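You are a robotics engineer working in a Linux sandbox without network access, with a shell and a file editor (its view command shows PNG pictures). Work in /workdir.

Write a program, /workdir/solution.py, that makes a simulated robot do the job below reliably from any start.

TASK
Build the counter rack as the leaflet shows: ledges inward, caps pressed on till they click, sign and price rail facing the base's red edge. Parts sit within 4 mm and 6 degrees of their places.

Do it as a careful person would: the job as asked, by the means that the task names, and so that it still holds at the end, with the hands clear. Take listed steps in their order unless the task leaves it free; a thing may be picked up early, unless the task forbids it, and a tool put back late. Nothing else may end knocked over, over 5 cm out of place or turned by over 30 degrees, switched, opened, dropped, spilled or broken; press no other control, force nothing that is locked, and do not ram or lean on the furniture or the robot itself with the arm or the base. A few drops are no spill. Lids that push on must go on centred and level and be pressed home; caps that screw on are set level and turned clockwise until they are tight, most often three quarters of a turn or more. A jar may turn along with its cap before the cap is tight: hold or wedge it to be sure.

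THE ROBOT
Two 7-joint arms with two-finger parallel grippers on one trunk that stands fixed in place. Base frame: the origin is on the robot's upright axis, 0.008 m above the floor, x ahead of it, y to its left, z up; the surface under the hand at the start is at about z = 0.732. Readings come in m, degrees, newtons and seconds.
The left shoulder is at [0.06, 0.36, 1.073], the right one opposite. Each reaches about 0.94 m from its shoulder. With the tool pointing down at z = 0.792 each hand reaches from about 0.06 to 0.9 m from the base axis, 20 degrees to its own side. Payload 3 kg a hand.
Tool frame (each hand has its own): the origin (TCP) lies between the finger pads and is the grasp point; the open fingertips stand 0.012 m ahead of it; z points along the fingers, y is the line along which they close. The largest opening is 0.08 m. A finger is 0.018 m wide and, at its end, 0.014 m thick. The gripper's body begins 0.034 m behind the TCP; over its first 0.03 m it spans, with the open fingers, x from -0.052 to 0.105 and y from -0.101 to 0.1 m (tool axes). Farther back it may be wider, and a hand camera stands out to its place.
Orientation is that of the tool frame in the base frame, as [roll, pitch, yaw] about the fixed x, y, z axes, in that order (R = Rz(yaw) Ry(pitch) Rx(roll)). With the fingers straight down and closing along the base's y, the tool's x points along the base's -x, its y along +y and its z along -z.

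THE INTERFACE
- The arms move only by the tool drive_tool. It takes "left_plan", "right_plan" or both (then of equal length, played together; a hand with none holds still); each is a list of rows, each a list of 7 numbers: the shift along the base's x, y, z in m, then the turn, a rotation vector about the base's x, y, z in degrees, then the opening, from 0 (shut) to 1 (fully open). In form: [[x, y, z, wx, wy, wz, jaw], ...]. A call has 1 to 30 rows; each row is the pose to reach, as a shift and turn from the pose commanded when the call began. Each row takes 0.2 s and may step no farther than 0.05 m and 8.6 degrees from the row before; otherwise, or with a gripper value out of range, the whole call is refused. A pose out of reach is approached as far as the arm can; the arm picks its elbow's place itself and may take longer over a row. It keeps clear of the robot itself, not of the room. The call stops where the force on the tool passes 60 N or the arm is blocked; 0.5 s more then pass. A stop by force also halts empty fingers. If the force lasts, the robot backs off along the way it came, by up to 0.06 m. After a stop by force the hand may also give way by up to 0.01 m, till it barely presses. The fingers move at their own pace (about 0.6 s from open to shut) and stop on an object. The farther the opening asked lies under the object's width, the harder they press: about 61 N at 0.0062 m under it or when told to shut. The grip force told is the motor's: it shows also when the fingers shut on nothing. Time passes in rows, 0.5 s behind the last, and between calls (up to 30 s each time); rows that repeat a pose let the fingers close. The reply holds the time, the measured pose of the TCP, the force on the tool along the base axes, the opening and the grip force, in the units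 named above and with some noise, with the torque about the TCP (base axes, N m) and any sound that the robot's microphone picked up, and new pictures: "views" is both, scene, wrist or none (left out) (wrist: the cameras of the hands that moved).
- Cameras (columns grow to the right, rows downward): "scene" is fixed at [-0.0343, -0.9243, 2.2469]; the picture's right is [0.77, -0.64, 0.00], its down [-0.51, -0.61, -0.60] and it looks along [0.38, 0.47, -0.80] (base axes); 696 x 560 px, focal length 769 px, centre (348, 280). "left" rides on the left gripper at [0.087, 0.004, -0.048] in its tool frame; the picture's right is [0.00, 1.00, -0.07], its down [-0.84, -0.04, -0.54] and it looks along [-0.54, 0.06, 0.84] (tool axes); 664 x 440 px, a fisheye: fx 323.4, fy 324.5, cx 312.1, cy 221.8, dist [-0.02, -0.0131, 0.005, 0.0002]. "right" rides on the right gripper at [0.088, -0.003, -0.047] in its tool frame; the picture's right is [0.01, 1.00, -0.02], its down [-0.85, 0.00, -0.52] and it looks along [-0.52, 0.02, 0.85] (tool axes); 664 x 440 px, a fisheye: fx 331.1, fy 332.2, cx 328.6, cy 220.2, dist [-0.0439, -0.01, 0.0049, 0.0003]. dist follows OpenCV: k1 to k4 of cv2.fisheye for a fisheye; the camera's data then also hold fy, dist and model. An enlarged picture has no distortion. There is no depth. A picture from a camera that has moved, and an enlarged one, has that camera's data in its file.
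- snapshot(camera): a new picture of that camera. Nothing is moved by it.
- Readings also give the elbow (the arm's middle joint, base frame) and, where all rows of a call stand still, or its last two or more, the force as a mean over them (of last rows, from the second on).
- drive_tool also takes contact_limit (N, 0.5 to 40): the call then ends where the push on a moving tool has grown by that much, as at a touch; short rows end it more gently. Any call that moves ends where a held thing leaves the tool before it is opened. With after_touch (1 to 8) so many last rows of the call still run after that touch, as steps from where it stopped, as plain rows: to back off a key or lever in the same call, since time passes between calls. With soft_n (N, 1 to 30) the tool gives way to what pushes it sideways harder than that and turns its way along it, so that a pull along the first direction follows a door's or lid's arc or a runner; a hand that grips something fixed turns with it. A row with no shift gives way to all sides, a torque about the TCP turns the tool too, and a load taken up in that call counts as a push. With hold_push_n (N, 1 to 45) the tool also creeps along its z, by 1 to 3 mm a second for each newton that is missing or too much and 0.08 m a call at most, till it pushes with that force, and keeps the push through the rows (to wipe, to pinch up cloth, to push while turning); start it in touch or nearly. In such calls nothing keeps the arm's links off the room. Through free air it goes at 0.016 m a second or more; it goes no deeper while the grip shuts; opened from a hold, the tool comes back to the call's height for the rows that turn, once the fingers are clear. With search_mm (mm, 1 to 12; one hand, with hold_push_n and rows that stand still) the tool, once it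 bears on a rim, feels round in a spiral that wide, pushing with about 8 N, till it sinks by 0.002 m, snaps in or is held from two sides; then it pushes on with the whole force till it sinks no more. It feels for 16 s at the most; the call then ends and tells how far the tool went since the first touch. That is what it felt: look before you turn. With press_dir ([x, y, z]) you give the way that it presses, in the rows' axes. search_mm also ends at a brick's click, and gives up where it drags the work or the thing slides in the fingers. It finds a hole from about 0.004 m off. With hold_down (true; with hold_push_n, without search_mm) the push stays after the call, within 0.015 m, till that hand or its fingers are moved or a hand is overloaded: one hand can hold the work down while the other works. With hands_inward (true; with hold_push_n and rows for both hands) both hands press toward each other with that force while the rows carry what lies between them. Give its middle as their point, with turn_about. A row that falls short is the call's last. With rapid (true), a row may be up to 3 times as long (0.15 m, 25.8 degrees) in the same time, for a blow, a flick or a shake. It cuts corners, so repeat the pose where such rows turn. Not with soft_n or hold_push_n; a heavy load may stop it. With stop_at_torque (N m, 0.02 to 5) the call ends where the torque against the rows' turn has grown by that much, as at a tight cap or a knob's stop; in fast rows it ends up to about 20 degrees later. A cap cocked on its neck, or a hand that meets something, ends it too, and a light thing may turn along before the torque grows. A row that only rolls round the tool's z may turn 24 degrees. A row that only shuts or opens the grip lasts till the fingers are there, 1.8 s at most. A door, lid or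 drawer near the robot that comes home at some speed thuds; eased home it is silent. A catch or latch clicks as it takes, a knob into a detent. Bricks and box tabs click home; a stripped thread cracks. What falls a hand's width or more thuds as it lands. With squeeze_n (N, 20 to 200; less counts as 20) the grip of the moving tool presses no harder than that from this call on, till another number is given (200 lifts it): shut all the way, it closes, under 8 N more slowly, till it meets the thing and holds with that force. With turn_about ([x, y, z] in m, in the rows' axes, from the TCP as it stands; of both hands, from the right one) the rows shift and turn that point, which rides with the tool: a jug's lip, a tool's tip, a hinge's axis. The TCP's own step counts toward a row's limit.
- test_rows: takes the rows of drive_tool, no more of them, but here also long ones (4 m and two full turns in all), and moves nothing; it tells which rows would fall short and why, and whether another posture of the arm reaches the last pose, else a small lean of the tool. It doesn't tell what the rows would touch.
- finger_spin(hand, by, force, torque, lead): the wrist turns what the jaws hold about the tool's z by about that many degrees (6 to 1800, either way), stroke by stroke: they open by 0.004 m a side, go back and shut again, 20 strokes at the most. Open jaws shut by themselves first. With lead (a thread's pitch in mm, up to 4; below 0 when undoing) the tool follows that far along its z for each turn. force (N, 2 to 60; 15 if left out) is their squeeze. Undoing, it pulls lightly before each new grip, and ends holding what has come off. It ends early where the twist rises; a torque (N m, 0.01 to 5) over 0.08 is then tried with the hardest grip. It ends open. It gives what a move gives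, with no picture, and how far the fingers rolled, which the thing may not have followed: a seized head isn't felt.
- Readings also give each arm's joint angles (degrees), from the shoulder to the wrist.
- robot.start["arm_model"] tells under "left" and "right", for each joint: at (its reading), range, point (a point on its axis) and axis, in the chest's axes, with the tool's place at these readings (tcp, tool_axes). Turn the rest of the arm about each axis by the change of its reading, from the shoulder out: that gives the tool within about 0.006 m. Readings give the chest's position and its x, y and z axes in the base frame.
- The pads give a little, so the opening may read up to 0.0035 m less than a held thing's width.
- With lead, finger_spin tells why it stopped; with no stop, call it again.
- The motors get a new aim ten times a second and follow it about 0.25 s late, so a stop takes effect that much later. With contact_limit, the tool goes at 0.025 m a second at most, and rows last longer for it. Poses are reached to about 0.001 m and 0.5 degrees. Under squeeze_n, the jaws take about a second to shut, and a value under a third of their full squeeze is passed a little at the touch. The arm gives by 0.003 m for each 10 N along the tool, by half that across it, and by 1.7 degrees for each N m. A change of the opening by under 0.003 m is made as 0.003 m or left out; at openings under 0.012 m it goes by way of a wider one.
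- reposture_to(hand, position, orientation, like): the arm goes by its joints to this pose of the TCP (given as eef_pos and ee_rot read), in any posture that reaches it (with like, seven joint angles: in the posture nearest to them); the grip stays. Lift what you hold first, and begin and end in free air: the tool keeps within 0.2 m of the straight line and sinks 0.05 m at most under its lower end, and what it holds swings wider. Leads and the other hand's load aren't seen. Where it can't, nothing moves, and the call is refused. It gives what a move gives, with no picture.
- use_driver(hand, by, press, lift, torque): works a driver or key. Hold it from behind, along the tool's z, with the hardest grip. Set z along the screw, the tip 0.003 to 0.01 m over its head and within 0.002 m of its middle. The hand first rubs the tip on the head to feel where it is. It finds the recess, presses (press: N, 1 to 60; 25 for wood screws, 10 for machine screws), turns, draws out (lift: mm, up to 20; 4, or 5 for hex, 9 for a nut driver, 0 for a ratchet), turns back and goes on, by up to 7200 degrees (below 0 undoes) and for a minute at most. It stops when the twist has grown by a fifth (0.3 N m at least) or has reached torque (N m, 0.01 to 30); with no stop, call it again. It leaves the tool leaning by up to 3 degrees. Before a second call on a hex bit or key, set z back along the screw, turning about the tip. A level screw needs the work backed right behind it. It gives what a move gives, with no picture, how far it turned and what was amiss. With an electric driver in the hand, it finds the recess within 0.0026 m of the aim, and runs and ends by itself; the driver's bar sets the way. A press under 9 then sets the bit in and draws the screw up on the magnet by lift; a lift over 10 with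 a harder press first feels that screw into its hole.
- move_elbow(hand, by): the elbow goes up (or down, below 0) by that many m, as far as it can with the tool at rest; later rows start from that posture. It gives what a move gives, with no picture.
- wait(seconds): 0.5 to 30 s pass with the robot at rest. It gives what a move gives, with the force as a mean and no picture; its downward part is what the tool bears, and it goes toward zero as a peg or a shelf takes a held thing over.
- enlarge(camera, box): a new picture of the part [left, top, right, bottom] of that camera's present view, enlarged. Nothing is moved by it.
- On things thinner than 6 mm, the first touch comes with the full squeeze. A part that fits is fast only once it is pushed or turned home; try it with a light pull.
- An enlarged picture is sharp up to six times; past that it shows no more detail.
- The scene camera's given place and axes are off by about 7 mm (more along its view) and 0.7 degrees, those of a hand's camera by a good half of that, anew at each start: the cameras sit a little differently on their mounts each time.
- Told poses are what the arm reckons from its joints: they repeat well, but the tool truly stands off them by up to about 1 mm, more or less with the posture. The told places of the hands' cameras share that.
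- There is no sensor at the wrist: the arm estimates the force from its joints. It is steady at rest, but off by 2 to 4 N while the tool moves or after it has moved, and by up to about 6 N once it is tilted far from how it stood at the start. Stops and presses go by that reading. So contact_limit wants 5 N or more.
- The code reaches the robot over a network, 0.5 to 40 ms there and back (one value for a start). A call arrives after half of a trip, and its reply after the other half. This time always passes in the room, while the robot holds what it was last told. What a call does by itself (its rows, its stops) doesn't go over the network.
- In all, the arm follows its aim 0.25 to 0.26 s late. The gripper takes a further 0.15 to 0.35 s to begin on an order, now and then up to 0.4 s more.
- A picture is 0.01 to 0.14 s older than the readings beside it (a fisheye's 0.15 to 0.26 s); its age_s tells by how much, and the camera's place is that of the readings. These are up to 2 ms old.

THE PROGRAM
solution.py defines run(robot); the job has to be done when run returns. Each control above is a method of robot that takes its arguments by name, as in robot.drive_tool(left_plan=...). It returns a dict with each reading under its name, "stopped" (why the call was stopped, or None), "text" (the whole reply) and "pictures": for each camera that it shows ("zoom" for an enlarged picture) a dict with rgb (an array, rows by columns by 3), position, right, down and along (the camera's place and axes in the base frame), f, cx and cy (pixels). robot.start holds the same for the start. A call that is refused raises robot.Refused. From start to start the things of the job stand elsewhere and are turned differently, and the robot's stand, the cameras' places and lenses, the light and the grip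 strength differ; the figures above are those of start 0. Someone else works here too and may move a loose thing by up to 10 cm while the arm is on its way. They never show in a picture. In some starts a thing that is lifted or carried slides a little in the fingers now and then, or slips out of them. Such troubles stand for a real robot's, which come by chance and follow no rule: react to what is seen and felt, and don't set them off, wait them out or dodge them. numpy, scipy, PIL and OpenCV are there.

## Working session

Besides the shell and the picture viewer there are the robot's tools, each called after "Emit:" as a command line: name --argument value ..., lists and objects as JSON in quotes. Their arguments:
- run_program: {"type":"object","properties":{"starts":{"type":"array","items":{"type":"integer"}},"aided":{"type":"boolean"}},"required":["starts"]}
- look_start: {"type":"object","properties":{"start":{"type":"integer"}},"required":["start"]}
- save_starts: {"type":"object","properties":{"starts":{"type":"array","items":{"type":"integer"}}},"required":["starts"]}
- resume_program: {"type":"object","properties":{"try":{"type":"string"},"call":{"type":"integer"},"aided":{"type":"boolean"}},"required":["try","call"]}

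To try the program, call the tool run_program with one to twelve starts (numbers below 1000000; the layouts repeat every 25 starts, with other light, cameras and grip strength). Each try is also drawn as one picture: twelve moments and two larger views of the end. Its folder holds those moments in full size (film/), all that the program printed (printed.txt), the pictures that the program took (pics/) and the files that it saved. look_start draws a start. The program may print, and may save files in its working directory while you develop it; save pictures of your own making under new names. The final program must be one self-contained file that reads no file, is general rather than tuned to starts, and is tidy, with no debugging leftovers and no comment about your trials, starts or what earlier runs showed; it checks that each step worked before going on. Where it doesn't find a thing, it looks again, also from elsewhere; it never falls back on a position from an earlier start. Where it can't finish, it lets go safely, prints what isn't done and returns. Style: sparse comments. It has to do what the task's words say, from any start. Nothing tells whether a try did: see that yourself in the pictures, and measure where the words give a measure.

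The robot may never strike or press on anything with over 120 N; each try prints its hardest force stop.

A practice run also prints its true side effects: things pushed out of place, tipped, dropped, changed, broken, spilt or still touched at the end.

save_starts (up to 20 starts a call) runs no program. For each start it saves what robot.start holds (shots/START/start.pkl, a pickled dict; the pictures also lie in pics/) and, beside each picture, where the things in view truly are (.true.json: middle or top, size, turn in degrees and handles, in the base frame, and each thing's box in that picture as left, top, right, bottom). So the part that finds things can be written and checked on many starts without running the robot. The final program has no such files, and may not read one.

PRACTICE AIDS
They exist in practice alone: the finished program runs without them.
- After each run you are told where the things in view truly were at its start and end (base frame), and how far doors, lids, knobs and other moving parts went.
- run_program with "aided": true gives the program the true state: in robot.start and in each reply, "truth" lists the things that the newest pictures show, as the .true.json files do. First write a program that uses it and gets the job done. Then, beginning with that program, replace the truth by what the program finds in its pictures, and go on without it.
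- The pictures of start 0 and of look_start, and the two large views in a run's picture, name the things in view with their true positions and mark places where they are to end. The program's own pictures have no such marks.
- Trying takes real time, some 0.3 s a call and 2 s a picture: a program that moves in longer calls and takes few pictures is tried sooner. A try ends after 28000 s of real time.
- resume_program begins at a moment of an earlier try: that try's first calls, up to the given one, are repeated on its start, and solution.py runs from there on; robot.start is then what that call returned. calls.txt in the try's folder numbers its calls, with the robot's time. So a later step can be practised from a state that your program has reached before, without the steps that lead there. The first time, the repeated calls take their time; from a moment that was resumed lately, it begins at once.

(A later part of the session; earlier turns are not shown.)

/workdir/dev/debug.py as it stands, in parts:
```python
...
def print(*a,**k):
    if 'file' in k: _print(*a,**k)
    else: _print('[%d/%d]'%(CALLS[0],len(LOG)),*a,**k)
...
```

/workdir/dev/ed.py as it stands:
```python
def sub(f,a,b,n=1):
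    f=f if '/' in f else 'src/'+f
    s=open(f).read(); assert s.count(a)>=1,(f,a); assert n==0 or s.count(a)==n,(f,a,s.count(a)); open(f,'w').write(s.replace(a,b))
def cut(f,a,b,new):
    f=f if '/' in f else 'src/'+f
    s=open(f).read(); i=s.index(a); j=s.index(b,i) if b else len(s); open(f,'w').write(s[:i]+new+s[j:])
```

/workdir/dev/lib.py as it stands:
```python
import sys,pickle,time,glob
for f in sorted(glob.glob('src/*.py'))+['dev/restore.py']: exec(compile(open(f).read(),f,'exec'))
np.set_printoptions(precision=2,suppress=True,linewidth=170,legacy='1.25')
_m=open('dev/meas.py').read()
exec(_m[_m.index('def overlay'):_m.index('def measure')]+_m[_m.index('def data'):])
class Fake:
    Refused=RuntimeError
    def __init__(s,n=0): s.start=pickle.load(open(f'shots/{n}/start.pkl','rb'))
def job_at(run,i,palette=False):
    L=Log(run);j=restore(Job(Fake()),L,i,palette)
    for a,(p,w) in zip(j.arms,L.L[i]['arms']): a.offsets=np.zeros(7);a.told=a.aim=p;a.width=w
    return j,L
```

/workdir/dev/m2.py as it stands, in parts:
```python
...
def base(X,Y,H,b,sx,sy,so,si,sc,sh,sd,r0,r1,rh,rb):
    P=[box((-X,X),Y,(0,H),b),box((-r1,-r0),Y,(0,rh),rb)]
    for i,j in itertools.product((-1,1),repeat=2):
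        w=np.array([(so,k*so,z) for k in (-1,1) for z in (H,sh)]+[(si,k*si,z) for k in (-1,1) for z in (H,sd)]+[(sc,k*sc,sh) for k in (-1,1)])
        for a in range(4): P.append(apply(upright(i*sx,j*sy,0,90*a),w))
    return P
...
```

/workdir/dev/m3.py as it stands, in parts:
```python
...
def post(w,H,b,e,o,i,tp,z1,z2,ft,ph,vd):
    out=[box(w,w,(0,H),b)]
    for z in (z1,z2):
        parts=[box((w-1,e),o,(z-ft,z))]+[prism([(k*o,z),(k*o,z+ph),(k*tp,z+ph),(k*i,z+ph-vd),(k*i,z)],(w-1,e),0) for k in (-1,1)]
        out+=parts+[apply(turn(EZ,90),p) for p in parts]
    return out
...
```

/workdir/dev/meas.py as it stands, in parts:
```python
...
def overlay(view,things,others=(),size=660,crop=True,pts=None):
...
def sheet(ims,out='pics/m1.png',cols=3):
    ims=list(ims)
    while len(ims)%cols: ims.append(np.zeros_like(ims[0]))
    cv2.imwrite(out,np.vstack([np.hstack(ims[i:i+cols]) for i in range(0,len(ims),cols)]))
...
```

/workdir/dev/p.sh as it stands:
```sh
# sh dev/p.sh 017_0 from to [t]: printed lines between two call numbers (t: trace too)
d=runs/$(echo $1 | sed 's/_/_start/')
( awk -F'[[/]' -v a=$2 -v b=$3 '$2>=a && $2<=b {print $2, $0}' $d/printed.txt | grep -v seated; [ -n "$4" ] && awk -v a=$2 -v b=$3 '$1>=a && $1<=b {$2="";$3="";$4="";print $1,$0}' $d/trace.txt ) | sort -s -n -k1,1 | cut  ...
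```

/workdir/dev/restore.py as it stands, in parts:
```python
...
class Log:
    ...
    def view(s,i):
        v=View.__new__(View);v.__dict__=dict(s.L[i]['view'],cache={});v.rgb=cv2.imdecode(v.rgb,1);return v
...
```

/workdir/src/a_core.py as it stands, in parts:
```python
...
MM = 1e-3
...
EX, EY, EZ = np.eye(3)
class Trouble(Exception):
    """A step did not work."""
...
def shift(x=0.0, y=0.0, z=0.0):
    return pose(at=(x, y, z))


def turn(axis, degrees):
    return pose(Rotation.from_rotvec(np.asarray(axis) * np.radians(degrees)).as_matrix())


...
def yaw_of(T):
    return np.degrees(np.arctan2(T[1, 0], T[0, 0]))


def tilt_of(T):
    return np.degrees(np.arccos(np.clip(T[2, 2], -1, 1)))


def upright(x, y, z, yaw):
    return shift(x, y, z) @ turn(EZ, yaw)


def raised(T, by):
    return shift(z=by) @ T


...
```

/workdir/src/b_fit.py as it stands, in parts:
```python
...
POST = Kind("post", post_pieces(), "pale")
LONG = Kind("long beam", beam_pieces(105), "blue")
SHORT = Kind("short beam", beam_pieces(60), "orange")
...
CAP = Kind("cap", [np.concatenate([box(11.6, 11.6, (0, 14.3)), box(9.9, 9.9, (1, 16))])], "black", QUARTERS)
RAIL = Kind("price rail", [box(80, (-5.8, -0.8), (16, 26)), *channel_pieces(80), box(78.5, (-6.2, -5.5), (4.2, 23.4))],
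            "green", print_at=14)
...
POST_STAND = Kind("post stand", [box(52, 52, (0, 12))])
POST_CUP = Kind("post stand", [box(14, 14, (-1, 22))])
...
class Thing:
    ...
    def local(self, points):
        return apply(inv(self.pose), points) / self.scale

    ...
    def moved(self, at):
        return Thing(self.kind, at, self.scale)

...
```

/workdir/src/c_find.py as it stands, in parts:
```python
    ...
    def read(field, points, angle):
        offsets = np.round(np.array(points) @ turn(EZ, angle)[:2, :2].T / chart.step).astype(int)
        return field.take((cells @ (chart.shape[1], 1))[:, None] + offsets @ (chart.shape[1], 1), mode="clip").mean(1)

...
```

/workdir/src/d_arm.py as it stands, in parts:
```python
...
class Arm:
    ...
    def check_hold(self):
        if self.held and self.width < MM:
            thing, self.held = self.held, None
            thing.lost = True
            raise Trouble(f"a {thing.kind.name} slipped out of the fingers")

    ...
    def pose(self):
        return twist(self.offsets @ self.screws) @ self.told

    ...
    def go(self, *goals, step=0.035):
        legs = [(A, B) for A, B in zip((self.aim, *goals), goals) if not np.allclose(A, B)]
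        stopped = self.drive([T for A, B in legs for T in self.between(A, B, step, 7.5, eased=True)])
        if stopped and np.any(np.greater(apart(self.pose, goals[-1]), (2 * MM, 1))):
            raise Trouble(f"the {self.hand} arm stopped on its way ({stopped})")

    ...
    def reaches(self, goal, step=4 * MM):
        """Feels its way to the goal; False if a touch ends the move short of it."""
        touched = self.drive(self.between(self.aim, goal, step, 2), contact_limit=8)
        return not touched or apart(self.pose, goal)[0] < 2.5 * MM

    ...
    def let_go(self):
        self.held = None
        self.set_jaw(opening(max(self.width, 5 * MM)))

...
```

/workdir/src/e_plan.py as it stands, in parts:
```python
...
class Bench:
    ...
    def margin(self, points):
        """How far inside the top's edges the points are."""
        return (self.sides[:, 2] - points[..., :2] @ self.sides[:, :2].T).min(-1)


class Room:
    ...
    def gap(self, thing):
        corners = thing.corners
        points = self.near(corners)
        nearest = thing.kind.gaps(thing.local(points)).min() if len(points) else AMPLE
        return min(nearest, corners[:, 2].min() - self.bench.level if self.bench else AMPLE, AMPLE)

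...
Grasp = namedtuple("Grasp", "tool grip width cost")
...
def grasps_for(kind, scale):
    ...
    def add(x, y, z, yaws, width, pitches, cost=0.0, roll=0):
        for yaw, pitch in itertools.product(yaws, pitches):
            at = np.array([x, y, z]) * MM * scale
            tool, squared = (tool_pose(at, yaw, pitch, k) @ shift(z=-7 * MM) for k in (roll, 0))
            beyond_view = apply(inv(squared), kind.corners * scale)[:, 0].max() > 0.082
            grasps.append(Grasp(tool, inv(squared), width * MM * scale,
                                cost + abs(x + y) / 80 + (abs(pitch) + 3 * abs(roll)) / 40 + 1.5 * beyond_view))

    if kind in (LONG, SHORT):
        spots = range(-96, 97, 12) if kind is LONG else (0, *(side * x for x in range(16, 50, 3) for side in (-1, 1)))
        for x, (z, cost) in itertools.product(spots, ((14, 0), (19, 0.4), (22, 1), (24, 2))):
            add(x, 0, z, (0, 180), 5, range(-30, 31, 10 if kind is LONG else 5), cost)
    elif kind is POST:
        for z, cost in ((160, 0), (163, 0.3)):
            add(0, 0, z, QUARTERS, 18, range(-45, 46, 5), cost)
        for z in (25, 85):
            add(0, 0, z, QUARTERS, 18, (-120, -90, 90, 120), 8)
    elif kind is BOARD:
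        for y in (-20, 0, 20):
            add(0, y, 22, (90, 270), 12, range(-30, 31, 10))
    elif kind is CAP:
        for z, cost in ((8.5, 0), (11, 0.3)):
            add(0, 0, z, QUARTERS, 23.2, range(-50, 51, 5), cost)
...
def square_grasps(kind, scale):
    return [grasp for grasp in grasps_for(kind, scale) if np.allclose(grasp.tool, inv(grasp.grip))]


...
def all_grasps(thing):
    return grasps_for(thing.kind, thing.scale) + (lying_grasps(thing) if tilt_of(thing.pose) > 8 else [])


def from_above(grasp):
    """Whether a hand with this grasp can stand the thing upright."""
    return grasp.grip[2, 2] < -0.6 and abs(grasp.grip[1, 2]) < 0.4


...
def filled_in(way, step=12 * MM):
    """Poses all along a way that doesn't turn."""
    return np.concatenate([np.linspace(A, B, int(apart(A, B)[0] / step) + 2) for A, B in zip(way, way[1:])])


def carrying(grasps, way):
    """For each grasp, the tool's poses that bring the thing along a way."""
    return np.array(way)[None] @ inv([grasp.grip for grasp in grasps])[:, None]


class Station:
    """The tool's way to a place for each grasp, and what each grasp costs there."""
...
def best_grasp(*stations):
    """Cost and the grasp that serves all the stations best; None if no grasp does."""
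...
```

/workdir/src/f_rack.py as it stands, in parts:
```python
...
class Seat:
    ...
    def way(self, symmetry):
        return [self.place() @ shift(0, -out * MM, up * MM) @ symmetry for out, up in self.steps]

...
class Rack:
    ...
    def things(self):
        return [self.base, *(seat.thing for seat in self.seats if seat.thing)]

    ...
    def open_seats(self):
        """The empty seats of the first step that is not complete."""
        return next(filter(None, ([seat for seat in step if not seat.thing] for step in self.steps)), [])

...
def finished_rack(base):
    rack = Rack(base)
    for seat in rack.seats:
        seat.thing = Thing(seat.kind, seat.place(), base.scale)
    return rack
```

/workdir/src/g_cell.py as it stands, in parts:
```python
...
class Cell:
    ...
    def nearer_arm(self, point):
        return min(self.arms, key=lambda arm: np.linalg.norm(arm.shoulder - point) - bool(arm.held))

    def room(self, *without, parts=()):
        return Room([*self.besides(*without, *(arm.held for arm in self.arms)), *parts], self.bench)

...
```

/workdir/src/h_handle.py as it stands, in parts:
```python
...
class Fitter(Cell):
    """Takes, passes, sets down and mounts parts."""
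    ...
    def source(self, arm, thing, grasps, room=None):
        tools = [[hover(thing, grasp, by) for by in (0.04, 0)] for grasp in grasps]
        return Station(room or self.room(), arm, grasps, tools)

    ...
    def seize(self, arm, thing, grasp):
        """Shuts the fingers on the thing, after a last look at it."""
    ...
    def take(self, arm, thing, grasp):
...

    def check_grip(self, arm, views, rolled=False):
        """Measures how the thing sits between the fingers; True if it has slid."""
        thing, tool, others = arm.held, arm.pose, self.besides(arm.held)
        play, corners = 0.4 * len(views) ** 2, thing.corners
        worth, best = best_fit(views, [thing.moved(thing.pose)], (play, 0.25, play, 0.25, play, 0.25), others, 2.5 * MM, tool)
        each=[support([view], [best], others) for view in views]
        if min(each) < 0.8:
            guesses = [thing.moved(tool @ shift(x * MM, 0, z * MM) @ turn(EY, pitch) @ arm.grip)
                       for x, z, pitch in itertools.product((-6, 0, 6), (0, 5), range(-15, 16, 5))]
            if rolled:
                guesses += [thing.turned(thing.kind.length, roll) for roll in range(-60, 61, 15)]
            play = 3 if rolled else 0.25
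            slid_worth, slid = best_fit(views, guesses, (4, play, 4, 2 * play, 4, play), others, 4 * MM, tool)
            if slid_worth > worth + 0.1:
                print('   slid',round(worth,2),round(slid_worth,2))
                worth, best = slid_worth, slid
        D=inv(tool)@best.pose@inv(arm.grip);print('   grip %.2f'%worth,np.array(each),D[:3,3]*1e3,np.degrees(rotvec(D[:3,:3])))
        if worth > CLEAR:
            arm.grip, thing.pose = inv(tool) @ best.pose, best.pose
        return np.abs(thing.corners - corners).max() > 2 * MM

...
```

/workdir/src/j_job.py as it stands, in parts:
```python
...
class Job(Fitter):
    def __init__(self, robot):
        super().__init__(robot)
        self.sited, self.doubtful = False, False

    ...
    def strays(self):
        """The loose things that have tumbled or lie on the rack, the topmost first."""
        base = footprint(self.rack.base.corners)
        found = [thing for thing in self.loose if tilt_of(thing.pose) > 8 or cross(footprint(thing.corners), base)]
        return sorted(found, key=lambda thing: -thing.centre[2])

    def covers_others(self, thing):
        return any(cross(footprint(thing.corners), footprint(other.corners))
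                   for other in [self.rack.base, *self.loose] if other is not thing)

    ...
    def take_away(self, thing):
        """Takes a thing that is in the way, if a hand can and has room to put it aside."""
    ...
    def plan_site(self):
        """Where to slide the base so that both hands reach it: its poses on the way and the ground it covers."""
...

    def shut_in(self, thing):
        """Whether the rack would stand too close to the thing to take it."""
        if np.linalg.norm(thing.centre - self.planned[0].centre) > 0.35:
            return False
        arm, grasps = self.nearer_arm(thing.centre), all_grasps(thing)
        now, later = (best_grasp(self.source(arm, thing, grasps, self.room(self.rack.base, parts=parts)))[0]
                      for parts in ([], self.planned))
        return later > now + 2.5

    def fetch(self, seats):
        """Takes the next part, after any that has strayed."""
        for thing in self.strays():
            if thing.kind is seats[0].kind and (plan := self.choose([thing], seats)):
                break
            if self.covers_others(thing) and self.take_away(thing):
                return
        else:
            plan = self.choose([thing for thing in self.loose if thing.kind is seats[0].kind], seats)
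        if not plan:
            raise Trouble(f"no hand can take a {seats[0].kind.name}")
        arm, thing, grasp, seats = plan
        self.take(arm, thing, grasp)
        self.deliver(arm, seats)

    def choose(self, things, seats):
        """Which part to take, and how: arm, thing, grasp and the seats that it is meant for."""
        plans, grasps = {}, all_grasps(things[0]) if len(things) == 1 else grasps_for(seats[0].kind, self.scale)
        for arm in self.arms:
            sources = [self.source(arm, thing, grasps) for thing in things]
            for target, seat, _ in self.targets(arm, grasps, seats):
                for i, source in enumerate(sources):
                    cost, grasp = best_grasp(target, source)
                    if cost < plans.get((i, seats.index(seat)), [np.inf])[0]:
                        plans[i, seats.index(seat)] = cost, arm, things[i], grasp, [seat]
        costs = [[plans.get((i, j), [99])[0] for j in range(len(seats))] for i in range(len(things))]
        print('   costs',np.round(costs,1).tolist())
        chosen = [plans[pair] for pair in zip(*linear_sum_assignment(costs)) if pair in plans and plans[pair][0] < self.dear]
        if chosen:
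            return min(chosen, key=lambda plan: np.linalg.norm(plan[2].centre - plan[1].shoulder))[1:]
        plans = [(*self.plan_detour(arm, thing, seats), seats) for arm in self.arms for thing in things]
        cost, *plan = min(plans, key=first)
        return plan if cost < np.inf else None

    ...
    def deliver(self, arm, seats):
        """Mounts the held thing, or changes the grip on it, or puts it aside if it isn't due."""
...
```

```bash
cd /workdir && for d in runs/01[4678]_*; do grep -E "slipped|hunt" $d/printed.txt | grep -A2 slipped | cut -c1-110 | sed "s/^/$(basename $d) /"; done | grep -v -- '--$' | sed 's/_start/_/;s/Setback: a//;s/out of the fingers//' | head -70
```

```text
014_0 [216/54] TROUBLE a post slipped 
014_0     raise Trouble(f"a {thing.kind.name} slipped ")
014_0 <run_path>.Trouble: a post slipped 
014_9 [421/100] TROUBLE a board slipped 
016_0 [276/53] TROUBLE a post slipped 
016_0     raise Trouble(f"a {thing.kind.name} slipped ")
016_0 <run_path>.Trouble: a post slipped 
016_10 [499/98] TROUBLE a board slipped 
017_10 [241/46]  post slipped 
017_10 [258/50]    hunt post 0.83 0.23 [ 0.66 -0.25  0.75] 89 low -3.8
017_10 [269/53]    hunt post 0.86 0.42 [ 0.66 -0.25  0.75] 90 low -0.3
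017_2 [338/58]  post slipped 
017_2 [353/62]    hunt post 0.92 0.23 [ 0.82 -0.38  0.83] 0 low 10.8
017_2 [362/65]    hunt post 0.95 0.48 [ 0.82 -0.38  0.83] 0 low 11.0
017_2 [449/82]  post slipped 
017_2 [469/86]    hunt post 0.93 0.35 [ 0.85 -0.38  0.83] 0 low 10.8
017_2 [478/89]    hunt post 0.95 0.54 [ 0.85 -0.38  0.83] 0 low 10.9
017_2 [672/129]  short beam slipped 
017_2 [688/133]    hunt short beam 0.92 0.42 [ 0.65 -0.04  0.75] 90 low 11.9
017_2 [705/136]    hunt short beam 0.91 0.62 [ 0.65 -0.04  0.75] 91 low 11.2
017_5 [758/153]  cap slipped 
017_5 [773/157]    hunt cap 0.91 0.31 [ 0.7  -0.29  0.76] 179 low -1.1
017_5 [784/160]    hunt cap 0.89 0.49 [ 0.7  -0.29  0.76] 2 low 1.4
017_5 [911/186]  cap slipped 
017_5 [925/190]    hunt cap 0.98 0.06 [ 0.65 -0.03  0.92] 89 low 160.3
017_5 [935/193]    hunt cap 0.95 0.22 [ 0.65 -0.03  0.92] 90 low 160.6
017_9 [743/147]  board slipped 
017_9 [757/151]    hunt board 0.88 0.58 [0.68 0.39 0.75] 1 low -0.8
017_9 [768/154]    hunt board 0.87 0.66 [0.68 0.39 0.75] 0 low 0.0
018_10 [498/103]  board slipped 
018_10 [514/107]    hunt board 0.75 0.38 [0.7  0.23 0.74] 1 low -1.6
018_10 [523/110]    hunt board 0.72 0.32 [0.7  0.23 0.74] 1 low -1.5
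018_32 [799/170]  cap slipped 
018_32 [815/174]    hunt cap 0.98 0.04 [ 0.96 -0.09  0.76] 91 low -0.1
018_32 [824/177]    hunt cap 0.97 0.33 [ 0.96 -0.09  0.76] 90 low 0.3
018_36 [83/23]  long beam slipped 
018_36 [99/27]    hunt long beam 0.83 -0.04 [ 0.6  -0.12  0.75] 72 low -5.2
018_36 [109/30]    hunt long beam 0.81 0.56 [ 0.6  -0.12  0.75] 82 low -0.4
018_36 [261/54]  post slipped 
018_36 [280/58]    hunt post 0.76 -0.11 [0.6  0.08 0.77] 90 low 12.0
018_36 [289/61]    hunt post 0.81 -0.03 [0.6  0.08 0.77] 90 low 11.8
018_36 [1174/260]  long beam slipped 
018_36 [1192/264]    hunt long beam 0.86 0.03 [ 0.52 -0.35  0.75] 82 low -3.8
018_36 [1201/267]    hunt long beam 0.85 0.62 [ 0.52 -0.35  0.75] 90 low -0.4
```

```bash
cd /workdir && export OMP_NUM_THREADS=1 && cat > /tmp/e.py <<'E'
exec(open('dev/ed.py').read())
sub('e_plan.py','''            add(x, 0, z, (0, 180), 5, range(-30, 31, 10 if kind is LONG else 5), cost)
''','''            add(x, 0, z, (0, 180), 5, range(-30, 31, 10 if kind is LONG else 5), cost)
        for x, roll in itertools.product(np.linspace(-0.8, 0.8, 9) * kind.high[0] / MM, (-24, -16, -8, 8, 16, 24)):
            add(x, 0, 21, (0, 180), 5, range(-30, 31, 10), 2, roll)
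''')
E
python3 /tmp/e.py; cat > /tmp/a.py <<'E'
exec(open('dev/lib.py').read())
for i in (40,155):
    j,L=job_at('018_26',i)
    if not j.planned: way,g=j.plan_site();j.planned=finished_rack(j.rack.base.moved(way[-1])).things[:-2]
    for t in j.loose:
        if t.kind is SHORT:
            a=j.arms[1];G=all_grasps(t);t0=time.time()
            R=[best_grasp(j.source(a,t,G,j.room(*j.rack.things,parts=p))) for p in ([],j.planned,j.rack.things)]
            print(i,t.centre,[(round(c,1),g and (g.tool[0,3].round(3),g.tool[:3,2])) for c,g in R],time.time()-t0)
t0=time.time();print(j.choose([t for t in j.loose if t.kind is SHORT],j.rack.open_seats()),time.time()-t0)
E
python3 /tmp/a.py; grep real runs/018*/printed.txt; sh dev/p.sh 018_26 503 512 t
```

```text
40 [ 0.83 -0.22  0.76] [(inf, None), (inf, None), (inf, None)] 7.310807943344116
40 [ 0.82 -0.18  0.76] [(4.3, (-0.013, array([ 0.17, -0.28, -0.95]))), (inf, None), (4.3, (-0.013, array([ 0.17, -0.28, -0.95])))] 7.348636627197266
40 [ 0.72 -0.45  0.76] [(0.0, (0.0, array([ 0.,  0., -1.]))), (0.0, (0.0, array([ 0.,  0., -1.]))), (0.0, (0.0, array([ 0.,  0., -1.])))] 0.2422640323638916
40 [ 0.65 -0.53  0.76] [(0.0, (0.0, array([ 0.,  0., -1.]))), (0.0, (0.0, array([ 0.,  0., -1.]))), (0.0, (0.0, array([ 0.,  0., -1.])))] 0.23221659660339355
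155 [ 0.82 -0.18  0.76] [(0.2, (-0.001, array([ 0.09,  0.  , -1.  ]))), (inf, None), (inf, None)] 5.791329622268677
   costs [[99]]
None 6.159435749053955
runs/018_start10/printed.txt:real 1319 cpu 131 mem 448
runs/018_start26/printed.txt:real 1227 cpu 235 mem 434
runs/018_start27/printed.txt:real 1971 cpu 196 mem 442
runs/018_start29/printed.txt:real 2020 cpu 240 mem 436
runs/018_start32/printed.txt:real 1210 cpu 103 mem 441
runs/018_start33/printed.txt:real 1126 cpu 64 mem 381
runs/018_start36/printed.txt:real 2091 cpu 304 mem 407
[503/99]    costs [[1.5, 1.4], [1.5, 1.4], [1.5, 1.4], [2.3, 1.4]]
[503/99] take long beam right [ 0.69 -0.37  0.76] 0 [19.99  0.   24.65] [ 0.5  -0.   -0.87]
504    right [0.7121, -0.2632, 0.8962] [0.0, 1.5, 1.3] 0.0137
505    right [0.6665, -0.3704, 0.8107] [-0.1, 2.1, 2.0] 0.0137
506    right [0.6668, -0.3701, 0.8105] [-0.3, 2.1, 1.6] 0.0137 right hand out of reach, approached as far as the arm can: row 1
507    right [0.6668, -0.3701, 0.8105] [-0.3, 2.1, 1.5] 0.0137
[508/100]    confirm long beam 0.97 [-0.52 -0.03] 0.04
509    right [0.6656, -0.3705, 0.7944] [-1.0, 0.9, 1.0] 0.0176
510    right [0.6661, -0.3703, 0.7832] [0.1, 1.6, 2.9] 0.0176 stopped in row 4 (right hand): the force on the tool changed by as much as was
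[511/100] Setback: the fingers missed a long beam
511    right [0.6657, -0.3708, 0.8109] [-0.7, 2.5, 0.6] 0.0176
512    left [0.3964, 0.3822, 1.119] [1.2, -0.3, -0.1] 0.0799
```

```bash
cd /workdir && export OMP_NUM_THREADS=1 && cat > /tmp/a.py <<'E'
exec(open('dev/lib.py').read())
L=Log('018_26');ims=[]
for i in (27,99,100):
    v=L.view(i);T=L.things(i);ims.append(overlay(v,[t for t in T if t.kind in (LONG,CAP,POST_STAND,POST_CUP)],T,500,crop=False))
sheet(ims)
prev=None
for c,ts in sorted(L.truth.items()):
    P=sorted((t['centre'][0],t['centre'][1],t['yaw']) for t in ts if t['name']=='long beam' and t['foot_top_z'][0]<.747)
    if 110<c<515 and P!=prev: print(c,P)
    prev=P
E
python3 /tmp/a.py | tail -12
```

```text
118 [(0.606, -0.217, -77.0), (0.661, -0.244, -93.0), (0.686, -0.376, -180.0), (0.687, -0.416, 180.0)]
143 [(0.606, -0.217, -77.0), (0.661, -0.244, -93.0), (0.686, -0.376, -180.0), (0.751, -0.401, 180.0)]
153 [(0.606, -0.217, -77.0), (0.686, -0.376, -180.0), (0.751, -0.401, 180.0)]
160 [(0.606, -0.217, -77.0), (0.686, -0.376, -180.0), (0.694, -0.496, -180.0), (0.751, -0.401, 180.0)]
510 [(0.606, -0.217, -77.0), (0.686, -0.376, -180.0), (0.694, -0.496, -180.0), (0.752, -0.402, 180.0)]
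```

View /workdir/pics/m1.png

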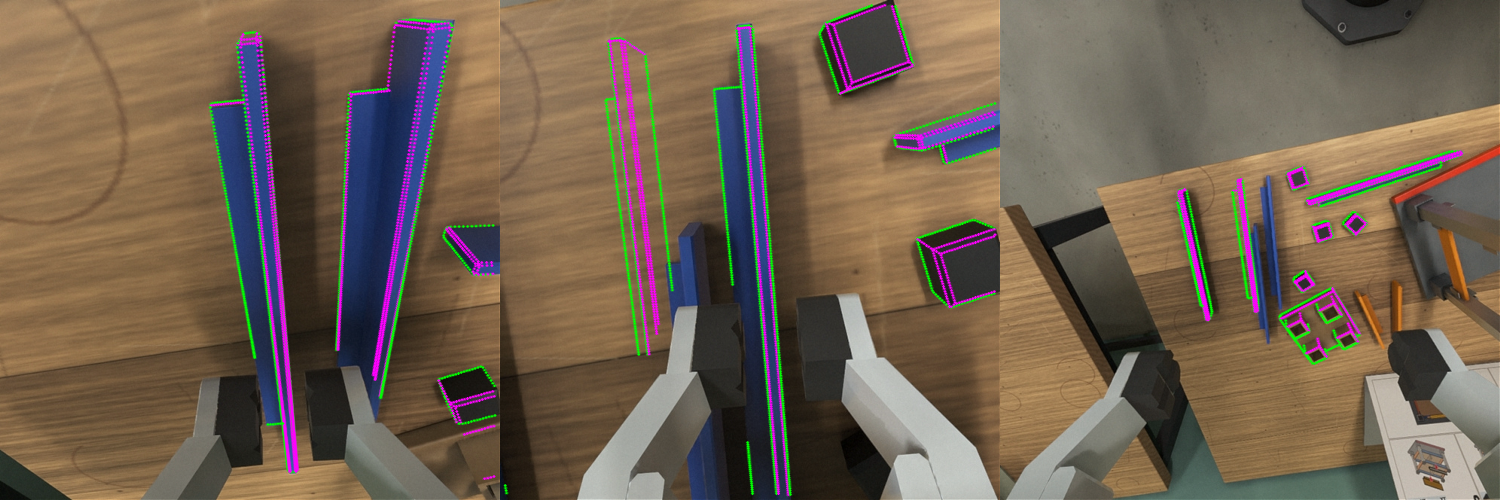

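```bash
cd /workdir && export OMP_NUM_THREADS=1 && cat > /tmp/a.py <<'E'
exec(open('dev/lib.py').read())
j,L=job_at('018_32',-1);cap=next(t for t in j.loose if t.kind is CAP);room=j.room(cap);yaw=int(sys.argv[1])
X=np.arange(.54,.98,.02);Y=np.arange(.34,-.46,-.02);print('base',j.rack.base.pose[:2,3],yaw_of(j.rack.base.pose))
for x in X[::-1]:
    s=''
    for y in Y:
        t=cap.moved(upright(x,y,j.bench.level,yaw))
        if j.bench.margin(t.centre)<0: s+=' ';continue
        if np.all(np.abs(j.rack.base.local(t.centre)[:2])<(.106,.151)) or room.gap(t.moved(raised(t.pose,.001)))<0: s+='#';continue
        c=min(best_grasp(j.source(a,t,all_grasps(t),room))[0] for a in j.arms)
        s+='X' if c==np.inf else '.' if c<3 else 'o'
    print('%.2f'%x,s)
E
python3 /tmp/a.py 8 > /tmp/s1 & python3 /tmp/a.py 50 > /tmp/s2; wait; paste /tmp/s1 /tmp/s2
```

```text
base [ 0.66 -0.03] 7.504891714533554	base [ 0.66 -0.03] 7.504891714533554
0.96 XXXXXX#####XXXXXXXXXXXXXXXXXXXXXXXXXXXXX	0.96 XXXXX#######XXXXXXXXXXXXXXXXXXXXXXXXXXXX
0.94 #########XXXXXXXXXXXXXXXXXXXXXXoooXXXXXX	0.94 #########XXXXXXXXXXXXXXXXXXXXXXXXXXXXXXX
0.92 #########XXXXXXXXXXXXXXXXXXXXXo.......XX	0.92 #########XXXXXXXXXXXXXXXXXXXXXXXXXoooXXX
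0.90 #########XXXXXXXXXXXXXXXXXXXXX..........	0.90 #########XXXXXXXXXXXXXXXXXXoooooo.......
0.88 #########XXXXXXXXXXXXXXXXXXXXXo.........	0.88 #########XXXXXXXXXXXXXXXXXXooo..........
0.86 #########XXXXXXXXXXXXXXXXXXXXXX.........	0.86 ##########XXXXXXXXXXXXXXXXXo............
0.84 ########..XoooXXXXXXXXXXXXXXX.........X#	0.84 #########o.XXXXXXXXXXXXXXXXo..........##
0.82 ............oXXXXXXXXXXXo...........X###	0.82 #XXXX......XXXXXXXXXXXXXXXXo.........###
0.80 ............XXXXXXXXXXXo............####	0.80 ...........XXXXXXXXXXXXXXXXX........####
0.78 ............XXXXXXXXXXXXX............###	0.78 ...........oXXXXXXXXXXXXXX..........o###
0.76 ............XXXXXXX######o...........###	0.76 ............oXXXXXX#######...........X##
0.74 ...........o##############............##	0.74 ...........###############............##
0.72 ...........###############............X#	0.72 ..........o###############o............#
0.70 ...........###############..............	0.70 ..........X###############X.............
0.68 ...........###############..............	0.68 ..........o###############Xo............
0.66 ...........###############o.............	0.66 ..........o###############Xo............
0.64 ...........o##############o.............	0.64 .........oXX##############Xo............
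0.62 ............##############o.............	0.62 ..........oX###############o............
0.60 ............###############.............	0.60 ...........X###############X............
0.58 ............###############.............	0.58 ...........X###############o............
0.56 ............##########..................	0.56 ...........X############XXX.............
0.54 ............###Xooo.....................	0.54 ............####XXXXXXoo................
```

```bash
cd /workdir && export OMP_NUM_THREADS=1 && cat > /tmp/a.py <<'E'
exec(open('dev/lib.py').read())
j,L=job_at('018_32',-1);cap=next(t for t in j.loose if t.kind is CAP);rail=next(t for t in j.loose if t.kind is RAIL);room=j.room(cap,rail)
G=[g for g in square_grasps(RAIL,j.scale) if abs(g.tool[0,3])>.06];print(len(G))
half=int(sys.argv[1])
X=np.arange(.78,.98,.02)[::-1][half*5:half*5+5];Y=np.arange(.16,-.32,-.04)
for x in X:
    s=''
    for y in Y:
        t=cap.moved(upright(x,y,j.bench.level,0));ok=[]
        for yaw in range(0,360,30):
            for side,end in itertools.product((90,-90),(-1,1)):
                way=[upright(x,y,j.bench.level+z,yaw)@shift(d)@turn(EZ,side)@shift(end*.062) for z,d in((.04,-.026),(.003,-.026),(.003,.03))]
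                if min(room.gap(rail.moved(T)) for T in filled_in(way))<2*MM: continue
                g=[k for k in G if k.tool[0,3]*end>0]
                if any(best_grasp(Station(room,a,g,carrying(g,way)),Station(room,a,g,carrying(g,way[:2])))[1] for a in j.arms): ok.append(yaw//30);break
        s+=''.join('%x'%k for k in ok).ljust(12)+'|'
    print('%.2f'%x,s)
E
python3 /tmp/a.py 0 > /tmp/s1 & python3 /tmp/a.py 1 > /tmp/s2; wait; cat /tmp/s1 /tmp/s2
```

```text
56
0.96             |            |            |            |            |            |            |            |            |            |4a          |4a          |
0.94             |            |            |            |            |            |            |5           |5           |5           |4a          |49a         |
0.92             |            |            |            |            |            |            |5b          |5b          |3459ab      |3459ab      |3459ab      |
0.90             |39          |            |            |            |            |            |5b          |5b          |3459ab      |34589ab     |23489a      |
0.88             |            |            |            |            |            |            |5b          |5b          |5b          |45ab        |23489a      |
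56
0.86             |            |17          |            |            |            |            |5b          |5b          |5b          |45ab        |234789a     |
0.84             |17          |17          |17          |            |            |            |5b          |5b          |5b          |45ab        |1234789a    |
0.82 278         |17          |17          |17          |            |6           |06          |06b         |056b        |056b        |0456ab      |1234789a    |
0.80 1278        |17          |17          |06          |06          |0           |0           |0           |05b         |056b        |04567ab     |013479a     |
0.78 012678      |0167        |06          |06          |0           |            |            |            |            |0567b       |014567ab    |234589ab    |
```

```bash
cd /workdir && export OMP_NUM_THREADS=1 && cat > /tmp/e.py <<'E'
exec(open('dev/ed.py').read())
sub('e_plan.py','def from_above(grasp):','''def skewed_grasps(thing):
    """Grasps that meet the thing's faces at an angle, for where the hand has no room for a square one."""
    skews = [(turn(thing.pose[2, :3], skew)[:3, :3], abs(skew)) for skew in (-45, -30, -15, 15, 30, 45)]
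    return [Grasp(tool := pose(R @ grasp.tool[:3, :3], grasp.tool[:3, 3]), inv(tool),
                  grasp.width + 0.35 * MM * skew, grasp.cost + skew / 30)
            for grasp in all_grasps(thing) for R, skew in skews]


def from_above(grasp):''')
sub('h_handle.py','''    def check_grip(self''','''    def tug(self, thing):
        """Pinches a thing that no hand can take squarely, and draws it a little way toward open bench."""
        arm, grasps, room = self.nearer_arm(thing.centre), skewed_grasps(thing), self.room(thing)
        source, toward = self.source(arm, thing, grasps), arm.shoulder + 0.62 * EX - thing.centre
        for move in sorted((0.05 * turn(EZ, yaw)[:3, 0] for yaw in range(0, 360, 15)), key=lambda move: -move @ toward):
            way = filled_in([raised(thing.pose, 2 * MM), pose(at=move + 2 * MM * EZ) @ thing.pose], 4 * MM)
            gaps = [room.gap(thing.moved(T)) for T in way]
            if min(gaps) < min(gaps[0] - 0.5 * MM, 2 * MM) or self.bench.margin(thing.centre + move) < 0.02:
                continue
            _, grasp = best_grasp(source, Station(room, arm, grasps, carrying(grasps, way[[0, -1]])))
            if grasp:
                print('tug',thing.kind.name,move,grasp.cost)
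                self.seize(arm, thing, grasp)
                thing.pose, thing.lost = pose(at=move) @ thing.pose, True
                arm.reaches(pose(at=move + MM * EZ) @ arm.aim)
                arm.let_go()
                arm.go(raised(arm.aim, 0.04), step=0.012)
                return True
        return False

    def check_grip(self''')
cut('j_job.py','    def shut_in','    def choose','''    def shut_in(self, thing):
        """Whether the finished rack would stand too close to the thing to take it."""
        if np.linalg.norm(thing.centre - self.planned[0].centre) > 0.35 or thing.kind is POST:
            return False
        arm, grasps = self.nearer_arm(thing.centre), all_grasps(thing)
        built_in = [self.rack.base, *(post for post in self.things if post.kind is POST)]
        free, hemmed = (best_grasp(self.source(arm, thing, grasps, self.room(*built_in, parts=parts)))[0]
                        for parts in ([], self.planned))
        return hemmed > free + 2.5

    def fetch(self, seats):
        """Takes the next part, after any that has strayed or is about to be shut in."""
        kind = seats[0].kind
        due = [thing for thing in self.loose if thing.kind is kind]
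        if kind is POST and any(self.shut_in(thing) and self.take_away(thing) for thing in self.loose):
            return
        for thing in self.strays():
            if thing in due and (plan := self.choose([thing], seats)):
                break
            if self.covers_others(thing) and self.take_away(thing):
                return
        else:
            plan = self.choose(due, seats)
        if plan:
            arm, thing, grasp, seats = plan
            self.take(arm, thing, grasp)
            self.deliver(arm, seats)
        elif not any(self.tug(thing) for thing in due):
            raise Trouble(f"no hand can take a {kind.name}")

''')
E
python3 /tmp/e.py; cat dev/dry.py dev/alldry.sh; grep -n "Setback: no hand" runs/018_start36/printed.txt | head -1; grep -B6 -m1 "Setback: no hand" runs/018_start36/printed.txt | cut -c1-120
```

```text
# kinematic dry run of the planner: python3 dev/dry.py 0 26 2 ...
exec(open('dev/lib.py').read())
import builtins,os
QUIET=('   width','   leg','   pressed')+(() if os.environ.get('V') else ('   costs',))
OUT=[]
def print(*a):
    if not str(a[0]).startswith(QUIET): OUT.append(' '.join(map(str,a)))
def drive_arms(robot,plans,**o):
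    for a,p in plans.items():
        if len(p):
            q=[a.aim,*p];assert max(apart(A,B)[0] for A,B in zip(q,q[1:]))<.05 and max(apart(A,B)[1] for A,B in zip(q,q[1:]))<8.6
            a.aim=a.told=p[-1];ROWS[0]+=len(p)*.2+.5
        a.width=a.jaw or WIDTH[0]
    return None
ROWS=[0];WIDTH=[0]
Arm.rest_for=lambda s,*a:None
Arm.look=lambda s,*a:type('V',(),{})()
Arm.heard_click=True
Arm.swing=Arm.go
Cell.look_together=lambda s,a,p:[0,0]
Cell.confirm=lambda *a:True
Cell.shows=Cell.check_seat=lambda *a:True
Rack.track=lambda *a:1
Rack.register=Rack.take_up_play=Fitter.check_grip=lambda *a,**k:None
Fitter.line_up=lambda s,a:s.watch(a,None)
_seize=Fitter.seize
def seize(s,a,t,g): WIDTH[0]=g.width;_seize(s,a,t,g)
Fitter.seize=seize
_pp=Fitter.plan_passing
def pp(*a):
    r=_pp(*a)
    if r[1]: WIDTH[0]=r[1].width
    return r
Fitter.plan_passing=pp
def setup(s):
    f=f'data/{s}_lay.pkl'
    if not os.path.exists(f):
        V,z,_,_=data(s);T=things_of(s);base=T[0];stock=T+find_leaflet(V,base);P=[t for t in T if t.kind is POST]
        stock.append(Thing(POST_STAND,upright(*np.mean([p.pose[:2,3] for p in P],0),z,yaw_of(P[0].pose)),base.scale))
        stock+=[Thing(POST_CUP if t.kind is POST else SIGN_STAND,t.pose,base.scale) for t in T if t.kind in(POST,RAIL,SIGN)]
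        pickle.dump(([(t.kind.name,t.pose,t.scale,len(t.kind.skin)) for t in stock],z,find_bench(V,z,T[1:]).sides),open(f,'wb'))
    L,z,sides=pickle.load(open(f,'rb'));j=Job(Fake());j.stock=[Thing(kind_of(n,k),T,c) for n,T,c,k in L]
    j.bench=Bench(z,sides);j.scale=j.stock[0].scale;j.rack=Rack(j.stock[0]);j.survey=lambda:None
    return j
def plan_pic(j):
    ch=Chart((.35,-.9),(1.05,.7),2.5*MM);im=np.uint8(np.dstack([(j.bench.margin(ch.xy)>0)*90+130]*3))
    col={'red':(70,70,70),'pale':(255,255,255),'blue':(200,50,0),'orange':(0,120,255),'brown':(40,110,150),'black':(0,0,0),'green':(0,160,0),'yellow':(0,220,220),None:(170,170,170)}
    for t in sorted(j.things,key=lambda t:(t.kind.tint is not None,t.centre[2])): cv2.fillConvexPoly(im,cv2.convexHull(np.int32(ch.pixel(t.corners).round())),col[t.kind.tint])
    return im[::-1,::-1]
if __name__=='__main__' and sys.argv[0].endswith('dry.py'):
  for s in sys.argv[1:]:
    j=setup(s);OUT.clear();ROWS[0]=0;t0=time.time();a=plan_pic(j)
    try:
        j.palette=1;n=0
        while j.rack.open_seats() and not (j.sited and os.environ.get('SITE')):
            was=j.sited;j.step();n+=1;assert n<90
            if j.sited and not was: cv2.imwrite(f'pics/dry{s}.png',np.hstack([a,plan_pic(j)]));aside=[o.split()[1]+('L' if 'left' in o else '') for o in OUT if o.startswith('take')];OUT[:]=[o for o in OUT if o.startswith('base')][-1:]
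    except Trouble as e: OUT.append('TROUBLE %s'%e)
    keep=[o for o in OUT if os.environ.get('V') or o.startswith(('base','TROU','pass','set down'))]
    builtins.print('==',s,'cpu %.0f moves %.0f'%(time.time()-t0,ROWS[0]),'aside',aside,*keep,sep='\n' if os.environ.get('V') else ' ',flush=True)
export OMP_NUM_THREADS=1; python3 dev/dry.py 0 26 2 3 4 5 > /tmp/a.txt 2>&1 & python3 dev/dry.py 6 7 8 9 10 11 > /tmp/b.txt 2>&1; wait; cat /tmp/a.txt /tmp/b.txt | sed 's/base \[.*\])\]//' | cut -c1-220
475:[1463/316] Setback: no hand can take a cap
[1447/314]    grip 0.90 [0.91 0.82] [-0.43 -0.27  0.11] [ 0.04 -1.11 -0.04]
[1449/314]    leg 1 [0.4  0.28 1.23] [ 0.11 -0.27 -0.07] [ 0.5 -0.2  1.9]
[1457/314]   HEARD ['heard: snap']
[1457/314]    pressed True [-3.  -2.  38.7] 0.6717833709737331
[1463/316]    seated cap 1 0.91 [ 0.89  0.58 -0.36] [-0.19 -0.38 -0.15] True tilt 0.7
[1463/316]    costs [[99]]
[1463/316] Setback: no hand can take a cap
```

```bash
cd /workdir && export OMP_NUM_THREADS=1 && cat > /tmp/e.py <<'E'
exec(open('dev/ed.py').read())
sub('j_job.py','return hemmed > free + 2.5','return hemmed > free + (20 if thing in self.cleared else 2.5)')
sub('j_job.py','self.sited, self.doubtful = False, False','self.sited, self.doubtful, self.cleared = False, False, set()')
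sub('j_job.py','''                self.take(arm, thing, grasp)
                return True''','''                self.take(arm, thing, grasp)
                self.cleared.add(thing)
                return True''')
E
python3 /tmp/e.py; cat > /tmp/a.py <<'E'
exec(open('dev/lib.py').read())
def seize(s,a,t,g): print('seize',a.hand,g.width,(t.pose@g.tool)[:3,2],(t.pose@g.tool)[:3,3]);raise Trouble
Fitter.seize=seize
for r,i in (('018_36',315),('018_26',155),('018_32',-1)):
    j,L=job_at(r,i);t0=time.time();print([(t.centre,tilt_of(t.pose)) for t in j.loose if t.kind is j.rack.open_seats()[0].kind])
    try: j.fetch(j.rack.open_seats())
    except Trouble as e: print(r,e,time.time()-t0)
E
python3 /tmp/a.py; sh dev/alldry.sh
```

```text
[(array([ 0.55, -0.17,  0.76]), 1.6819065519265577)]
   costs [[99]]
018_36 no hand can take a cap 3.4340851306915283
[(array([ 0.82, -0.18,  0.76]), 8.537736462515939e-07)]
   costs [[99]]
tug short beam [-0.04 -0.04  0.  ] 2.325
seize right 0.015392784665347246 [-0.08  0.04 -1.  ] [ 0.81 -0.18  0.77]
018_26  14.698867321014404
[(array([ 0.96, -0.09,  0.76]), 89.618976902473)]
   costs [[99]]
   costs [[99]]
018_32 no hand can take a cap 0.3091740608215332
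== 0 cpu 39 moves 658 aside ['long', 'short']  0.3
== 26 cpu 58 moves 776 aside ['long', 'long', 'short', 'long', 'short', 'short', 'cap', 'cap']  0.0
== 2 cpu 48 moves 736 aside ['long', 'long', 'short', 'short', 'cap', 'cap']  0.0
== 3 cpu 43 moves 699 aside ['long', 'long', 'long', 'short']  0.1
== 4 cpu 42 moves 779 aside ['long', 'long', 'short', 'short', 'short', 'cap']  0.0
== 5 cpu 41 moves 711 aside ['long', 'long', 'short', 'short']  1.2
== 6 cpu 52 moves 730 aside ['long', 'long', 'long', 'short', 'short']  0.0
== 7 cpu 37 moves 701 aside ['long', 'long', 'short', 'cap']  0.0
== 8 cpu 47 moves 657 aside ['long', 'long']  0.0
== 9 cpu 39 moves 734 aside ['long', 'long', 'long', 'short', 'short']  0.0
== 10 cpu 38 moves 710 aside ['long', 'long', 'short', 'cap']  0.0
== 11 cpu 37 moves 715 aside ['long', 'long', 'short', 'cap', 'cap']  0.0
```

```bash
cd /workdir && export OMP_NUM_THREADS=1 && grep -E "^\[[0-9/]*\] (take|set down|base|Setback|pass)|  rack" runs/018_start36/printed.txt | cut -c1-110 | head -48; cat > /tmp/a.py <<'E'
exec(open('dev/lib.py').read())
j,L=job_at('018_36',315);t=next(t for t in j.loose if t.kind is CAP);print(j.rack.base.pose[:2,3],yaw_of(j.rack.base.pose),j.rack.base.local(t.centre)*1e3,yaw_of(t.pose),j.bench.margin(t.centre));room=j.room(t)
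for yaw in range(0,360,30):
    move=.05*turn(EZ,yaw)[:3,0];way=filled_in([raised(t.pose,2*MM),pose(at=move+2*MM*EZ)@t.pose],4*MM)
    print(yaw,round(j.bench.margin(t.centre+move),3),np.array([room.gap(t.moved(T)) for T in way[:6]])*1e3)
G=skewed_grasps(t);print(best_grasp(j.source(j.arms[1],t,G))[0])
E
python3 /tmp/a.py
```

```text
[74/22] base [ 0.77 -0.05] [array([ 0.65, -0.05]), array([ 0.65, -0.05])] 0.0
[74/22] take long beam right [ 0.61 -0.11  0.76] 0 [24.27  0.   21.16] [ 0.  0. -1.]
[82/23] set down long beam [ 0.64 -0.38] 0
[83/23] Setback: a long beam slipped out of the fingers
[115/32]    rack 0.86 [-0.45 -0.37] 0.01
[115/32] base [ 0.77 -0.05] [array([ 0.65, -0.05]), array([ 0.65, -0.05])] 0.0
[115/32] take long beam right [ 0.6  -0.12  0.75] 82 [-0.   18.47  1.42] [ 0. -1. -0.]
[125/34] set down long beam [ 0.65 -0.38] 90
[137/36] base [ 0.77 -0.05] [array([ 0.65, -0.05]), array([ 0.65, -0.05])] 0.0
[137/36] take long beam right [0.57 0.   0.76] 0 [24.27  0.   21.16] [ 0.  0. -1.]
[146/37] set down long beam [ 0.65 -0.51] 0
[157/39] base [ 0.77 -0.05] [array([ 0.65, -0.05]), array([ 0.65, -0.05])] 0.0
[157/39] take short beam right [ 0.78 -0.23  0.76] 0 [ 0.    0.   21.16] [ 0.  0. -1.]
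[166/40] set down short beam [ 0.69 -0.55] 0
[180/42] base [ 0.77 -0.05] [array([ 0.65, -0.05]), array([ 0.65, -0.05])] 0.0
[214/46]    rack 0.87 [ 0.59 -0.43] 0.07
[214/46] take post right [ 0.79 -0.45  0.85] 0 [  0.     0.   168.81] [ 0.  0. -1.]
[249/53] take post right [ 0.81 -0.51  0.85] 0 [  0.     0.   168.81] [ 0.  0. -1.]
[261/54] Setback: a post slipped out of the fingers
[310/65]    rack 0.86 [-0.26 -0.49] 0.1
[310/65] take post left [0.6  0.08 0.77] 90 [ 11.87   0.03 112.6 ] [-1. -0.  0.]
[350/73] Setback: the post 2 may not sit right
[372/77]    rack 0.67 [-0.69 -0.48] 0.2
[372/77] Setback: the post 2 does not sit right
[423/88]    rack 0.86 [0.06 0.06] 0.02
[423/88] take post right [0.61 0.05 0.77] 90 [  0.16  10.89 114.41] [-0.01 -0.97 -0.26]
[460/96] Setback: the post 3 may not sit right
[480/100]    rack 0.7 [0.18 0.14] 0.09
[480/100] Setback: the post 3 does not sit right
[531/111]    rack 0.83 [-0.23  0.16] 0.03
[531/111] take post right [0.65 0.12 0.77] 93 [  5.2    8.81 148.6 ] [-0.02 -1.   -0.  ]
[570/119] take post right [ 0.85 -0.43  0.85] 0 [  0.     1.22 171.73] [-0.   -0.17 -0.98]
[605/126] take post right [ 0.87 -0.49  0.85] 0 [ -1.81   0.   171.6 ] [ 0.26  0.   -0.97]
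[636/133] take short beam right [ 0.77 -0.29  0.76] 0 [-37.49   0.    25.56] [-0.42  0.   -0.91]
[644/134] Setback: a short beam is not where it was
[863/195]    rack 0.84 [ 0.28 -0.15] 0.1
[863/195] take short beam right [ 0.77 -0.34  0.76] 0 [-37.49   0.    25.56] [-0.42  0.   -0.91]
[901/204] take short beam right [ 0.79 -0.37  0.76] 0 [-38.06   0.    28.83] [-0.34  0.   -0.94]
[939/213] take long beam right [ 0.64 -0.38  0.75] 90 [96.   18.47  1.42] [ 0. -1.  0.]
[951/215] pass [0.64 0.24 1.08] [-0.23  0.71 -0.67] [-0.15 -0.7  -0.7 ] [20.77  0.   20.22]
[1004/225] take long beam right [ 0.58 -0.37  0.76] 0 [20.77  0.   25.28] [ 0.5  -0.   -0.87]
[1052/234] take board left [0.72 0.4  0.75] 0 [ 0.    0.   29.25] [ 0.  0. -1.]
[1098/245] take short beam right [ 0.69 -0.55  0.76] 0 [ 0.    0.   21.16] [ 0.  0. -1.]
[1134/252] take short beam right [ 0.83 -0.3   0.76] 0 [15.57  0.   21.13] [ 0.09 -0.   -1.  ]
[1163/259] take long beam right [ 0.53 -0.34  0.76] 0 [21.88  0.   20.74] [ 0.34 -0.   -0.94]
[1174/260] Setback: a long beam slipped out of the fingers
[1215/271]    rack 0.81 [-0.04 -0.13] 0.02
[1215/271] take long beam right [ 0.52 -0.35  0.75] 90 [-48.    18.43   1.4 ] [ 0. -1.  0.]
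[ 0.65 -0.05] 3.4295047322876973 [-111.32 -112.48    7.78] -103.48664778142633 0.03664059700036382
0 0.086 [ 0.96 -2.07 -4.69 -7.48 -7.39 -7.3 ]
30 0.078 [ 0.96 -1.51 -4.12 -6.74 -7.42 -7.37]
60 0.058 [ 0.96 -0.66 -2.66 -3.75 -5.9  -6.98]
90 0.032 [0.96 0.78 0.6  0.42 0.24 0.05]
120 0.008 [0.96 1.47 1.47 1.47 1.47 1.47]
150 -0.009 [0.96 1.47 1.47 1.47 1.47 1.47]
180 -0.013 [0.96 1.47 1.47 1.47 1.47 1.47]
210 -0.004 [0.96 1.47 1.47 1.47 1.47 1.47]
240 0.015 [0.96 1.47 1.47 1.47 1.47 1.47]
270 0.041 [0.96 1.14 1.27 1.45 1.47 1.47]
300 0.065 [ 0.96 -0.05 -1.46 -3.01 -4.56 -6.1 ]
330 0.082 [ 0.96 -1.38 -3.76 -6.2  -7.45 -7.4 ]
inf
```

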